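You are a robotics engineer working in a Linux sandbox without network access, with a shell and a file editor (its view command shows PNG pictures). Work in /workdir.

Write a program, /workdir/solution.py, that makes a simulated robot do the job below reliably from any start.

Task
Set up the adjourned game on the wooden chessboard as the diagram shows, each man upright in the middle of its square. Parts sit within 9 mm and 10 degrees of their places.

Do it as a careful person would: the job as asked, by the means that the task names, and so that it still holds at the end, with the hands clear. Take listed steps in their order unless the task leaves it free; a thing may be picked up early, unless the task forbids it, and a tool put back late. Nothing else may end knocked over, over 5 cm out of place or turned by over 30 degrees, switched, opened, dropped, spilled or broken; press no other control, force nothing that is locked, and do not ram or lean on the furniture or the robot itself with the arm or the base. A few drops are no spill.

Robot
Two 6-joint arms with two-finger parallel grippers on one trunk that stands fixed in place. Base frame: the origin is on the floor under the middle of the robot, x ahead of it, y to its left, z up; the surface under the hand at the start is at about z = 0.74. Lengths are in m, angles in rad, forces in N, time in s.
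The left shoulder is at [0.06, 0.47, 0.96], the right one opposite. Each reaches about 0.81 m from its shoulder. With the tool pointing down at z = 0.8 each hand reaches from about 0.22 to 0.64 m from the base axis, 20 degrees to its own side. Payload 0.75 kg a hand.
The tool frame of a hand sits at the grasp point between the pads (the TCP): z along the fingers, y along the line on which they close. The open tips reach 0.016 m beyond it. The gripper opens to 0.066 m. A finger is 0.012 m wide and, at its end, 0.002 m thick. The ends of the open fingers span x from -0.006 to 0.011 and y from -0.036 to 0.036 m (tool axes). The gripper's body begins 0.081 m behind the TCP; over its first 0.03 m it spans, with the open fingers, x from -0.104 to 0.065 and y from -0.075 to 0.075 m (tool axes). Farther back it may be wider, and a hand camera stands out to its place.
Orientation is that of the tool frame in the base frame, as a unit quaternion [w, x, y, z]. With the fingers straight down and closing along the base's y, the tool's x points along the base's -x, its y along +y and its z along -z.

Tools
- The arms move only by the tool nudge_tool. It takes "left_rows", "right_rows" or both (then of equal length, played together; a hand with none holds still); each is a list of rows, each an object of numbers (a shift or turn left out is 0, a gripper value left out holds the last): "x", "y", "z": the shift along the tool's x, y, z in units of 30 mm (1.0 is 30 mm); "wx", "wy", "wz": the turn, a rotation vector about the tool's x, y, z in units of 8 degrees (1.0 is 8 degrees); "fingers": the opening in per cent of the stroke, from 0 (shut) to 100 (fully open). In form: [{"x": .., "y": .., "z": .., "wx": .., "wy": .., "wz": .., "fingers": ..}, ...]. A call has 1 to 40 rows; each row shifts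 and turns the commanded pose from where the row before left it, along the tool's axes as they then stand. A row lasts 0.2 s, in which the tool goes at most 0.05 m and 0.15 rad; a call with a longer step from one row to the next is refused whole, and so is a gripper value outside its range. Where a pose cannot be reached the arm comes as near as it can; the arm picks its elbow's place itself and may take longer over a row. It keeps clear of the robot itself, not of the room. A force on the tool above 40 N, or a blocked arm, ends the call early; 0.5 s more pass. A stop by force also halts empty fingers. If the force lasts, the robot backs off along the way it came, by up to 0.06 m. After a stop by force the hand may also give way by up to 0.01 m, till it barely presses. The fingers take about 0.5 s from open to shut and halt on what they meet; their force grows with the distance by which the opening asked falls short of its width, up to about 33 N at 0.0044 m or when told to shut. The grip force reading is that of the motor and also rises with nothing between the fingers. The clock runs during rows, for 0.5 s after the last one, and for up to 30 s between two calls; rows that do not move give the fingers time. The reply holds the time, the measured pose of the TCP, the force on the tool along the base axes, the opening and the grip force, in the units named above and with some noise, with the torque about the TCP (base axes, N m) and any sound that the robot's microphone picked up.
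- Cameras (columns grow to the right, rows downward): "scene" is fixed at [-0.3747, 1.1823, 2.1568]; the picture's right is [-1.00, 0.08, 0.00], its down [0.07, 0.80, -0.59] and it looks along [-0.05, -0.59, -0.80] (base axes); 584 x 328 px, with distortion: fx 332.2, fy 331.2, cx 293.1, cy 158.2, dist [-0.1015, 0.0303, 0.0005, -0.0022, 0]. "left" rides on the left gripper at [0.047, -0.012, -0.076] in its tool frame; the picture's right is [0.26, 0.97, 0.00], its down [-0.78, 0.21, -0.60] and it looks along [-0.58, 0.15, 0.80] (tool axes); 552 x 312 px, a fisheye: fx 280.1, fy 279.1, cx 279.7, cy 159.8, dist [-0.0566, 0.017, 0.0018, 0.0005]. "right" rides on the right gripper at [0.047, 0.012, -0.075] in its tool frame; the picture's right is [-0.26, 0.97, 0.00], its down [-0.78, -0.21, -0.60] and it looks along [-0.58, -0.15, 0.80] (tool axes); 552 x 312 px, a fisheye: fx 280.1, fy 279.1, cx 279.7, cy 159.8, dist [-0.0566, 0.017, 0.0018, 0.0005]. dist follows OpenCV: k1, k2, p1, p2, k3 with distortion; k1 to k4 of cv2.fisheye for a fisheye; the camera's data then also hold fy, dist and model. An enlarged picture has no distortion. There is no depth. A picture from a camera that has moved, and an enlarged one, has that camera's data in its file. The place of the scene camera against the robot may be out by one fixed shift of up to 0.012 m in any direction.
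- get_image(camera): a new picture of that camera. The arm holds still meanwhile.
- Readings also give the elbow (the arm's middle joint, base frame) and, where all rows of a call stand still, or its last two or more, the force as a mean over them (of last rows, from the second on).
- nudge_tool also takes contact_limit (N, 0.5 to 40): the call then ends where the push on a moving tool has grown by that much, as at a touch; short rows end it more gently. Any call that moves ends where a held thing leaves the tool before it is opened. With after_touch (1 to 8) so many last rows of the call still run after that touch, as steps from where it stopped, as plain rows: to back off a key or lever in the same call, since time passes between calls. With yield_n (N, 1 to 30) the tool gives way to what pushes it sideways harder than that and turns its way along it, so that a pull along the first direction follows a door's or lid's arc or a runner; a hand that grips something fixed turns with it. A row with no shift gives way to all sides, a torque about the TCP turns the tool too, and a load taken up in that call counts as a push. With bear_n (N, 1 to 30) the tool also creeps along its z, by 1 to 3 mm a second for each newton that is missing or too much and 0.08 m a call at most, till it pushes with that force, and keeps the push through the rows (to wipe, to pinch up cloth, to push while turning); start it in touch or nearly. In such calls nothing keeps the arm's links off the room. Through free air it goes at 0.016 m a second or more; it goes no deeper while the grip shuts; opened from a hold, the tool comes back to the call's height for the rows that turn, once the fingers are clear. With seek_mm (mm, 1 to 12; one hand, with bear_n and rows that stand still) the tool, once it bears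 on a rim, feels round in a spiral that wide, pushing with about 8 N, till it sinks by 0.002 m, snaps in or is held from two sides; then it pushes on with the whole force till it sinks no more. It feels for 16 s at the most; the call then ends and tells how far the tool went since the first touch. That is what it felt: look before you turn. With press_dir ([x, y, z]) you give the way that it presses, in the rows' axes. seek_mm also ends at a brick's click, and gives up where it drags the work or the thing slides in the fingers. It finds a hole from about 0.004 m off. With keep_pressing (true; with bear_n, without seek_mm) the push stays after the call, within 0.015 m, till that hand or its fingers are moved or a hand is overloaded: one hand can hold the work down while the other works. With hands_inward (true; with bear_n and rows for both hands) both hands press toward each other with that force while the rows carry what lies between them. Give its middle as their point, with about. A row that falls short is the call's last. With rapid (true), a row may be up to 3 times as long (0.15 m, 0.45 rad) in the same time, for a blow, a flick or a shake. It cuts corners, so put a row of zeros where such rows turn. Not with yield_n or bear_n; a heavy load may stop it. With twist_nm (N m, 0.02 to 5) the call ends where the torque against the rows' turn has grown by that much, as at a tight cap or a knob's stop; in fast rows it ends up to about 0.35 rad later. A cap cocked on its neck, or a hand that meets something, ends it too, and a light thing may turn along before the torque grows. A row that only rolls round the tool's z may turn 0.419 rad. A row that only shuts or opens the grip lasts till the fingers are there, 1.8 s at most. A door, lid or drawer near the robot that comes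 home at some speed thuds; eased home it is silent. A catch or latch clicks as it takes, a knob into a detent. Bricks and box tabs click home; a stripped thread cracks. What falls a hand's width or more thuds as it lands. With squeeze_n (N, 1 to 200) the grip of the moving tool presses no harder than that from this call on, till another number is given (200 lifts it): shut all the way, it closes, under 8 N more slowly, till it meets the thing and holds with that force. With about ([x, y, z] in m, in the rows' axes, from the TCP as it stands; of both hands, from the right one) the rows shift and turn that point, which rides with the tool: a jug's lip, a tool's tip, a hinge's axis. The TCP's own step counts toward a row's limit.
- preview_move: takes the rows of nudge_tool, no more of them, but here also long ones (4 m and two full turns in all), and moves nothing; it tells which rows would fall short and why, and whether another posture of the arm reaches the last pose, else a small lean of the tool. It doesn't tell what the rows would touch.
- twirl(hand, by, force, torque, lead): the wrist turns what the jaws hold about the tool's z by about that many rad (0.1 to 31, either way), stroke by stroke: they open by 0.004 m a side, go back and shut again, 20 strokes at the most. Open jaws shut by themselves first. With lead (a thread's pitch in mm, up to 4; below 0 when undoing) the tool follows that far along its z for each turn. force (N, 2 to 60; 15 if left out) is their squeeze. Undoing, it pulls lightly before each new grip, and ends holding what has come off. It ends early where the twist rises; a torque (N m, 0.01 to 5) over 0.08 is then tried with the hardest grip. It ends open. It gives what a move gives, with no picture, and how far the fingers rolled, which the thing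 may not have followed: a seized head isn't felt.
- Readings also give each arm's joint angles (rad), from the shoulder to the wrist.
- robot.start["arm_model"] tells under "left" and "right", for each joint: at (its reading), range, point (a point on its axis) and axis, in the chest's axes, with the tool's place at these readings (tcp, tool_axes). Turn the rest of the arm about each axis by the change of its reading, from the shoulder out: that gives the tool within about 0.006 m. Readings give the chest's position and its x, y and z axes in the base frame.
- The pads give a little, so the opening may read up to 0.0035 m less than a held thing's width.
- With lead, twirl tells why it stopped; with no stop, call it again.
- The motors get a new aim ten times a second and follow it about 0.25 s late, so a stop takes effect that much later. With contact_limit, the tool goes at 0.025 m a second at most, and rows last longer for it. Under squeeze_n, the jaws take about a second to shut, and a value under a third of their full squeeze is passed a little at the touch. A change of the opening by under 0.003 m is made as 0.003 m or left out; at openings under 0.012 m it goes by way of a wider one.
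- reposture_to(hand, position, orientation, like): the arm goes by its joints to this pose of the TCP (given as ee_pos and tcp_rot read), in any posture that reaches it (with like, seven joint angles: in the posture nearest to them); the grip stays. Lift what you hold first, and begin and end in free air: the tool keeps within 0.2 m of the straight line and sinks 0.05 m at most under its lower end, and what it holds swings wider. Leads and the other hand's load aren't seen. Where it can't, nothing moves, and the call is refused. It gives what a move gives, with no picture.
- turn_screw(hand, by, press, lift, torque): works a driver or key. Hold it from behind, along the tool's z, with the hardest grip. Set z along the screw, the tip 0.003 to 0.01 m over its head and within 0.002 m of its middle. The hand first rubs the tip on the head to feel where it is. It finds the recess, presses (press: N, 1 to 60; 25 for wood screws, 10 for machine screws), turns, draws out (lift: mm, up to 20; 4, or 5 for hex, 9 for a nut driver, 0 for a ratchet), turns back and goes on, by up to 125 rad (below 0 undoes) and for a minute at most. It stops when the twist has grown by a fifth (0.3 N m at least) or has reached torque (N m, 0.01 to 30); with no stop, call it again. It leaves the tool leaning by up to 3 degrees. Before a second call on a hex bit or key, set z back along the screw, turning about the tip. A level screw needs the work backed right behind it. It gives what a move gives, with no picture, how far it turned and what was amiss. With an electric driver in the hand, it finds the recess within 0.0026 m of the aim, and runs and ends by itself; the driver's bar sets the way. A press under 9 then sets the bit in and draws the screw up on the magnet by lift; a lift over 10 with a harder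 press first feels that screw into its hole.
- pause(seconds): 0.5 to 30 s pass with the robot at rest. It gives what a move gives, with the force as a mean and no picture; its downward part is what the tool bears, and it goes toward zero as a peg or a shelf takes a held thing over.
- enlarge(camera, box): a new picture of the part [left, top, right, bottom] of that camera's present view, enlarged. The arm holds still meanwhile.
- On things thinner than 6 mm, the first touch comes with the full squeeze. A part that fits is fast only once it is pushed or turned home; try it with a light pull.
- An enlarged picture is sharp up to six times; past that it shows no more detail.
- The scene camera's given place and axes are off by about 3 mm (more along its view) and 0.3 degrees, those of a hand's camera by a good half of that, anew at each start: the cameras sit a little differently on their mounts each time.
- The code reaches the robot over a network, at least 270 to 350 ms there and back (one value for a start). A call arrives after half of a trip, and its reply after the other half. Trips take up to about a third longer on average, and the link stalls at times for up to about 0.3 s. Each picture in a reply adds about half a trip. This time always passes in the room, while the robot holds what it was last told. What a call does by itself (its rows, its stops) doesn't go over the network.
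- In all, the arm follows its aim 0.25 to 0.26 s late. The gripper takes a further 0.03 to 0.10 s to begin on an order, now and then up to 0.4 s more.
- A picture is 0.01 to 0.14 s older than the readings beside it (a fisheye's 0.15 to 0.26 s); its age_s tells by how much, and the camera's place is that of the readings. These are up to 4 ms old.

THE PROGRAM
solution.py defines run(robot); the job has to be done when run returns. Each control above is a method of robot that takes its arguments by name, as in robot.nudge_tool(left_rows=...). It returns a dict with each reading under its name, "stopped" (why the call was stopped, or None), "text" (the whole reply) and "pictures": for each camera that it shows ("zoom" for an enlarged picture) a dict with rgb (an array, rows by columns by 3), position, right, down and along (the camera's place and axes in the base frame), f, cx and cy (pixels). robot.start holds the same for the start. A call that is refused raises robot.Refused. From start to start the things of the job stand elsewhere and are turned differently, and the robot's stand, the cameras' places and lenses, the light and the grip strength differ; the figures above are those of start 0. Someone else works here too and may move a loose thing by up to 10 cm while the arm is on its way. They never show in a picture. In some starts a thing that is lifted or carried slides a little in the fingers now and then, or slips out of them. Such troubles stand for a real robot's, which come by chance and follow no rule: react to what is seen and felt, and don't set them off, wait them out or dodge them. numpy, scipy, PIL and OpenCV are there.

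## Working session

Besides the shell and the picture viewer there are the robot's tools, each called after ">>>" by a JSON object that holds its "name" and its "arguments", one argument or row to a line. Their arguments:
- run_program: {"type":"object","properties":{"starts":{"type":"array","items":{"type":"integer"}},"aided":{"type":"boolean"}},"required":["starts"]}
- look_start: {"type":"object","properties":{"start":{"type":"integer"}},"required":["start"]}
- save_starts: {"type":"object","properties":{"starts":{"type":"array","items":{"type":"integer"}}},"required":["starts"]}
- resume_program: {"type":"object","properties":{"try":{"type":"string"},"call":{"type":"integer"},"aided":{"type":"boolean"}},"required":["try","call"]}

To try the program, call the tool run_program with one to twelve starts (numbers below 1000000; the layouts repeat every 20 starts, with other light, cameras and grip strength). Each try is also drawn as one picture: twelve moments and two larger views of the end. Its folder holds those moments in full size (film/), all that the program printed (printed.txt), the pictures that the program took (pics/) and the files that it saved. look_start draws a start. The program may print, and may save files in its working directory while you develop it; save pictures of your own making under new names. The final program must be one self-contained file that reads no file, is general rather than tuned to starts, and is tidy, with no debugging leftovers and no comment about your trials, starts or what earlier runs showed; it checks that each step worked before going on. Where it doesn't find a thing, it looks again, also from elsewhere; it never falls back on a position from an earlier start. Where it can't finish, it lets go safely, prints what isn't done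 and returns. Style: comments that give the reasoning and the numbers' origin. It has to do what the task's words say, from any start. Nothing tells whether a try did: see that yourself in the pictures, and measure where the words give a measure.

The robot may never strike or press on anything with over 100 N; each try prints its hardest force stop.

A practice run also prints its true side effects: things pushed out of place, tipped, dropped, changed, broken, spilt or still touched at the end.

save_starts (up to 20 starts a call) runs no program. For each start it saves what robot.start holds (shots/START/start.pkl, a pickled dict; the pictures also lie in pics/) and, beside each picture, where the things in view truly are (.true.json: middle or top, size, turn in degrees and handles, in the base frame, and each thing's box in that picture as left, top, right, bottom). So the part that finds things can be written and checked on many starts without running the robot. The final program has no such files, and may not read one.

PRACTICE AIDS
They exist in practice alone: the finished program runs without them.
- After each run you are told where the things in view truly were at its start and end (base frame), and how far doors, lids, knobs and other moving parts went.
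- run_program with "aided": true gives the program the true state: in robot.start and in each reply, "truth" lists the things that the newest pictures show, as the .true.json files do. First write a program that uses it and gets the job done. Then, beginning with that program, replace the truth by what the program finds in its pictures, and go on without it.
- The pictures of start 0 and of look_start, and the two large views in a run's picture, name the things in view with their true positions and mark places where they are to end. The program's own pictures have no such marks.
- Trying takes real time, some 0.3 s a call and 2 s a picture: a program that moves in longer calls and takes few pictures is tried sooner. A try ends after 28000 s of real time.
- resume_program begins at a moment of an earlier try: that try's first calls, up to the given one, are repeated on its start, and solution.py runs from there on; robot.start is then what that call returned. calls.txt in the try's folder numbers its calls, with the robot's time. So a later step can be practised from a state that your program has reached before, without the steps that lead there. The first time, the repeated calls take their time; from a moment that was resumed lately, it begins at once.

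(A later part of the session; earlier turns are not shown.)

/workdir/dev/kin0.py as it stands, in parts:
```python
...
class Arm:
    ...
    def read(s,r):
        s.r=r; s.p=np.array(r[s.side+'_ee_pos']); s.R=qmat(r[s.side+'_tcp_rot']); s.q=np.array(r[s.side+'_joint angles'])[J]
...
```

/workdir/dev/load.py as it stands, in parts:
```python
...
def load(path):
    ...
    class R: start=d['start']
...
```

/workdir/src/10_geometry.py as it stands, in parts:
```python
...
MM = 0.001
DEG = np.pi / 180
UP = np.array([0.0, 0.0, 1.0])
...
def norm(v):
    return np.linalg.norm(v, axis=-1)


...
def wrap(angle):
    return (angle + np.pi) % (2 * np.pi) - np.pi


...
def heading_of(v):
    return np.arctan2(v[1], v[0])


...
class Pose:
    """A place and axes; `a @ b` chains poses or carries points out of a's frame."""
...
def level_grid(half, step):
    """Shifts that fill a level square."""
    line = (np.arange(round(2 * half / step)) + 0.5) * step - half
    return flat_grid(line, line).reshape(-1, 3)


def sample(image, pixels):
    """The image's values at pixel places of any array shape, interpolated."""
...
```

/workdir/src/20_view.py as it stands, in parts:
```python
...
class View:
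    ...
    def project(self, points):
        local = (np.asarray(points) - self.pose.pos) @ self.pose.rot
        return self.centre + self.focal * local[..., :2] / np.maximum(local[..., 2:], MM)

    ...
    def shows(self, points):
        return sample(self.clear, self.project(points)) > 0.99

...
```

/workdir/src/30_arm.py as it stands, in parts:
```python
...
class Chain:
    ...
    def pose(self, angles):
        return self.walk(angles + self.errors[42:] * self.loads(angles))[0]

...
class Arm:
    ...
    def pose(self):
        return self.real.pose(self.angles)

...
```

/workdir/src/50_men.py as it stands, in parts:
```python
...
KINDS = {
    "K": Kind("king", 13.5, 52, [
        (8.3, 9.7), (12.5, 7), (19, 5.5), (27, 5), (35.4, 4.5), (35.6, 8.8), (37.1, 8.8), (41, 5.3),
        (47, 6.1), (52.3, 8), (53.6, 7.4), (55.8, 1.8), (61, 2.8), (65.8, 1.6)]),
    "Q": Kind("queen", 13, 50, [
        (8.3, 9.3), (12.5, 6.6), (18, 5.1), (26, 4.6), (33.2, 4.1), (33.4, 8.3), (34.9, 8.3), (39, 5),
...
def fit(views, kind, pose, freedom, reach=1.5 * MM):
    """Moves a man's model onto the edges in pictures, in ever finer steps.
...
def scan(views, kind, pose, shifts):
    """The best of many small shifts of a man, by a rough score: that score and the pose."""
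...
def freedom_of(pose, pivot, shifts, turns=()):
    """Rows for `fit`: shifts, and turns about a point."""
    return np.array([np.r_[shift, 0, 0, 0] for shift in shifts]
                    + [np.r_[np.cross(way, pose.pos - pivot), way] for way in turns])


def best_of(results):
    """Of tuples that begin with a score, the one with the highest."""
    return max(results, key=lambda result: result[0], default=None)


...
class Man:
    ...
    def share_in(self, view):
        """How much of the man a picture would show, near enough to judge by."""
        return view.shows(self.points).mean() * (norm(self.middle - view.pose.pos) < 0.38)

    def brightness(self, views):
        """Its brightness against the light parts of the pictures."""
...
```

View /workdir/out/a.png

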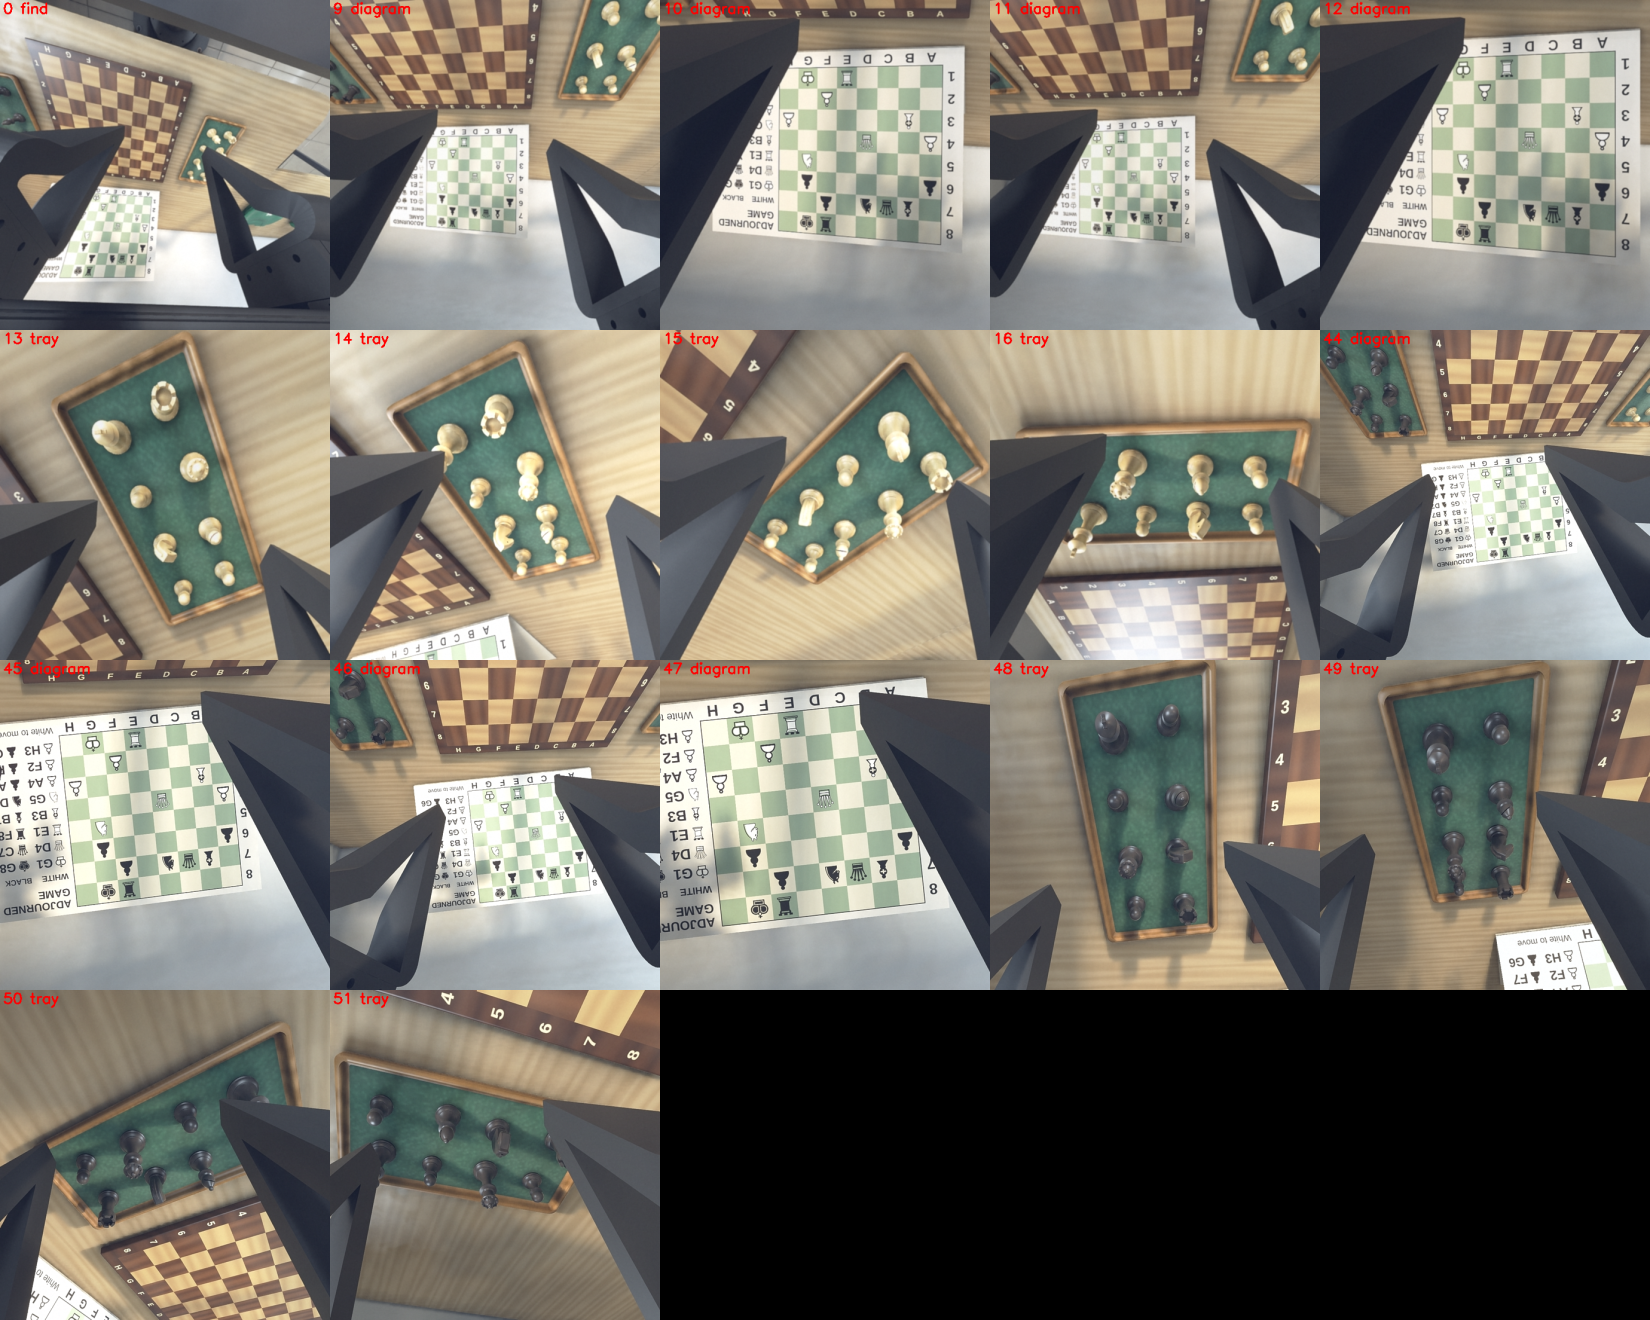

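```bash
cd /workdir && cat > dev/an21.py <<'E'
exec(open('dev/load.py').read())
def tiles_round(spot,radius):
    t=level_grid(np.ceil(radius/.02)*.02,.04); return spot+t[norm(t)<radius]
for run in sys.argv[1:]:
    d,arms,B,W,view=load('runs/'+run)
    for side,sg in (('left',1),('right',-1)):
        V=[view(e) for e in d['log'] if e['tag']=='tray' and e['side']==side]
        if not V: continue
        T=[(t['name'].split()[-1],W@(t['centre'][:2]+[.7447]),t['yaw']) for t in d['truth'] if t['name'].startswith('white' if sg>0 else 'black')]
        spot=B.pose@[0.02,sg*.29,0]; t0=time.time(); C=[]
        for tile in tiles_round(spot,.16):
            for dz in (-.008,-.013):
                p=tile+UP*dz; near=[v for v in V if v.shows(p+level_grid(.03,.02)).any()]
                if len(near)<2: continue
                for L,K in KINDS.items():
                    s,q=best_of(scan(near,K,Pose(p)@st,level_grid(.02,.002)) for st in K.standing); C.append((s,L,q))
        t1=time.time(); C.sort(key=lambda c:-c[0]); F=[]
        for s,L,q in C[:120]:
            K=KINDS[L]; f,q2=fit(V,K,q,freedom_of(q,q.pos,np.eye(3)*.002,[] if K.is_round else [UP*20*DEG]),2*MM)
            t=min(T,key=lambda t:norm(t[1]-q2.pos)); F.append((f,s,L,t[0],(q2.pos-t[1])*1e3,sum(Man(L,q2).share_in(v) for v in V),(q2.pos-B.pose.pos)[2]*1e3,wrap(heading_of(q2.rot[:,0])-t[2]*DEG)/DEG))
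        print(run,side,len(C),'%.1f %.1f'%(t1-t0,time.time()-t1),'scan cut %.2f'%C[119][0])
        F.sort(key=lambda c:-c[0]); seen=[]
        for f,s,L,n,e,sh,z,y in F:
            key=(L,n,tuple(np.rint(e[:2]/20)))
            if KINDS[L].name==n and norm(e[:2])<5 or key not in seen and len(seen)<16: print('  %.2f %.2f'%(f,s),L,n,e,'%.1f %.1f'%(sh,z),'%.0f'%y if L=='N' else '','' if KINDS[L].name==n and norm(e[:2])<5 else 'XX')
            if key not in seen: seen.append(key)
E
python3 dev/an21.py 005_start14
```

```text
005_start14 left 624 15.7 6.9 scan cut 0.39
  0.79 0.57 P pawn [ 1.6 -0.1  2.2] 4.0 -6.1  
  0.79 0.86 P pawn [ 1.7 -0.1  2.1] 4.0 -6.2  
  0.75 0.62 R rook [ 2.1 -0.3  1.6] 3.0 -6.7  
  0.75 0.80 R rook [ 2.1 -0.4  1.7] 3.0 -6.6  
  0.74 0.83 B bishop [ 2.3 -0.5  1.8] 4.0 -6.5  
  0.74 0.55 B bishop [ 2.3 -0.5  1.8] 4.0 -6.5  
  0.73 0.42 P pawn [ 2.4 -1.2  1.8] 4.0 -6.5  
  0.73 0.55 P pawn [ 2.4 -1.1  1.7] 4.0 -6.6  
  0.73 0.83 P pawn [ 2.3 -1.1  1.8] 4.0 -6.5  
  0.72 0.55 K king [ 2.0  0.3  2.0] 3.4 -6.3  
  0.72 0.43 K king [ 2.0  0.3  2.0] 3.4 -6.3  
  0.72 0.79 K king [ 2.0  0.3  2.1] 3.4 -6.2  
  0.72 0.54 Q queen [ 2.6  0.0  2.0] 4.0 -6.3  
  0.71 0.84 Q queen [ 2.6  0.0  2.0] 4.0 -6.3  
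  0.70 0.56 P pawn [ 1.9 -1.4  1.6] 4.0 -6.7  
  0.70 0.84 P pawn [ 1.8 -1.4  1.8] 4.0 -6.5  
  0.66 0.83 N knight [ 1.6 -0.9  2.3] 4.0 -6.0 1 
  0.65 0.61 N knight [ 1.6 -0.9  2.0] 4.0 -6.3 1 
  0.60 0.74 B rook [ 2.1 -0.3  1.7] 2.9 -6.6  XX
  0.58 0.60 K queen [ 2.7  0.1  1.9] 4.0 -6.4  XX
  0.58 0.72 N rook [ 2.1 -0.3  2.2] 3.0 -6.1 10 XX
  0.54 0.75 Q king [ 2.1  0.5  2.7] 3.4 -5.6  XX
  0.52 0.53 N bishop [ 2.1 -0.5  1.9] 4.0 -6.4 17 XX
  0.48 0.62 B knight [ 1.5 -0.8  2.4] 4.0 -5.9  XX
  0.44 0.61 R bishop [ 2.2 -0.5  2.1] 4.0 -6.2  XX
  0.43 0.61 R knight [ 1.6 -0.9  2.0] 4.0 -6.3  XX
  0.34 0.61 P bishop [ 1.1  1.1  2.3] 4.0 -6.0  XX
  0.33 0.69 R queen [ 1.7  0.7  1.3] 4.0 -7.0  XX
  0.18 0.42 K king [ 4.1 -2.8 -4.5] 3.4 -12.8  
005_start14 right 624 18.6 7.6 scan cut 0.45
  0.74 0.58 K king [-1.3  0.3  1.2] 2.4 -7.1  
  0.73 0.73 P king [-7.0 49.4  1.7] 3.0 -6.6  XX
  0.73 0.79 K king [-1.3  0.4  1.4] 2.4 -6.9  
  0.69 0.81 P pawn [-1.5  0.3  1.4] 4.0 -6.9  
  0.69 0.61 P pawn [-1.5  0.2  1.3] 4.0 -7.0  
  0.65 0.58 B bishop [-1.1 -0.6  1.3] 4.0 -7.0  
  0.64 0.62 B bishop [-1.0 -0.6  1.2] 4.0 -7.1  
  0.64 0.81 B bishop [-1.1 -0.6  1.3] 4.0 -7.0  
  0.64 0.79 Q queen [-1.6 -0.7  1.3] 4.0 -7.0  
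  0.64 0.57 Q queen [-1.5 -0.6  1.3] 4.0 -7.0  
  0.64 0.60 B bishop [-1.0 -0.6  1.2] 4.0 -7.1  
  0.63 0.50 Q queen [-1.6 -0.7  1.3] 4.0 -7.0  
  0.63 0.77 Q king [-1.3  0.3  2.1] 2.4 -6.2  XX
  0.58 0.75 P pawn [-1.8 -1.0  1.1] 4.0 -7.2  
  0.58 0.63 P pawn [-1.7 -1.1  0.8] 4.0 -7.5  
  0.57 0.76 N knight [-1.2 -0.7  0.8] 4.0 -7.5 -5 
  0.57 0.61 N knight [-1.1 -0.7  0.7] 4.0 -7.6 -5 
  0.53 0.46 R rook [-1.6 -1.2  0.3] 3.1 -8.0  
  0.53 0.70 R rook [-1.5 -1.2  0.4] 3.1 -7.9  
  0.53 0.54 R rook [-1.5 -1.2  0.4] 3.1 -7.9  
  0.53 0.77 R rook [-1.6 -1.2  0.7] 3.1 -7.6  
  0.47 0.60 K queen [-1.4 -0.8  0.1] 4.0 -8.2  XX
  0.46 0.58 N bishop [-0.9 -0.7  1.3] 4.0 -7.0 32 XX
  0.41 0.67 N rook [-1.0 -1.0 -0.0] 3.1 -8.3 158 XX
  0.40 0.51 R bishop [-1.0 -0.6  2.4] 4.0 -5.9  XX
  0.40 0.65 B rook [-1.5 -1.2  0.9] 3.1 -7.4  XX
  0.39 0.62 B knight [-1.4 -0.8  1.1] 4.0 -7.2  XX
  0.35 0.56 R knight [-1.2 -0.6  1.2] 4.0 -7.1  XX
  0.34 0.67 P bishop [-2.4  0.2  2.2] 4.0 -6.1  XX
  0.28 0.45 N knight [-0.6  2.2 -2.4] 4.0 -10.7 -178 
  0.28 0.54 N knight [-0.6  3.0 -4.4] 4.0 -12.7 -177 
```

```bash
cd /workdir && cat > dev/an22.py <<'E'
exec(open('dev/load.py').read())
S=pickle.load(open('out/set1.pkl','rb')); R={}
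for run,tag,v,men in S:
    for name,p in men:
        m=Man([k for k in KINDS if KINDS[k].name==name.split()[-1]][0],p)
        ax=m.pose@(m.kind.points*[.6,.6,.95]); c=np.median(sample(v.rgb,v.project(ax))[v.shows(ax)],0)
        R.setdefault((name[0],run,tag.split()[0]=='tray'),[]).append((m.brightness([v])*100,c[0],100*np.log(c[0]/c[2])))
for k in sorted(R): print(k,len(R[k]),*np.percentile(R[k],[0,50,100],axis=0).T)
E
python3 dev/an22.py
```

```text
('b', '005_start1', True) 24 [ 33.5  45.9  57.3] [  59.0   76.2  103.0] [-21.6 -11.0  -6.6]
('b', '005_start14', True) 23 [ 31.5  45.3  54.7] [ 52.0  71.0  89.0] [-19.8  -5.7   3.7]
('b', '005_start15', True) 23 [ 33.6  42.4  50.0] [ 40.0  55.0  70.0] [-36.3 -23.6 -14.6]
('b', '010_start14', False) 9 [ 49.0  55.7  72.9] [  71.0   91.0  103.0] [-13.0  -3.0   5.1]
('b', '010_start14', True) 5 [ 43.0  47.9  51.7] [ 77.5  88.0  93.0] [-5.5 -2.1  1.7]
('b', '010_start3', False) 38 [ 30.1  47.4  67.5] [  59.0   79.8  128.0] [-25.3 -15.9  -2.2]
('b', '010_start3', True) 3 [ 39.0  45.3  46.2] [ 76.0  90.5  91.0] [-21.3 -17.7 -17.6]
('w', '005_start1', True) 28 [  52.2  108.0  118.2] [ 140.5  241.5  255.0] [  5.2  22.6  36.2]
('w', '005_start10', True) 27 [  63.5   95.3  104.8] [ 121.0  176.0  198.0] [ 27.8  32.9  42.4]
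('w', '005_start14', True) 28 [  64.6  102.0  124.6] [ 155.0  229.2  255.0] [ 13.2  35.2  45.0]
('w', '005_start15', True) 29 [  50.4   97.4  123.4] [ 117.0  209.5  254.0] [ 21.7  30.5  36.6]
('w', '009_start1', False) 30 [  57.1  109.2  122.9] [ 152.0  253.0  255.0] [  0.4  13.4  40.9]
('w', '009_start1', True) 6 [  88.5  102.7  107.5] [ 226.0  253.5  255.0] [  5.6  17.6  29.0]
```

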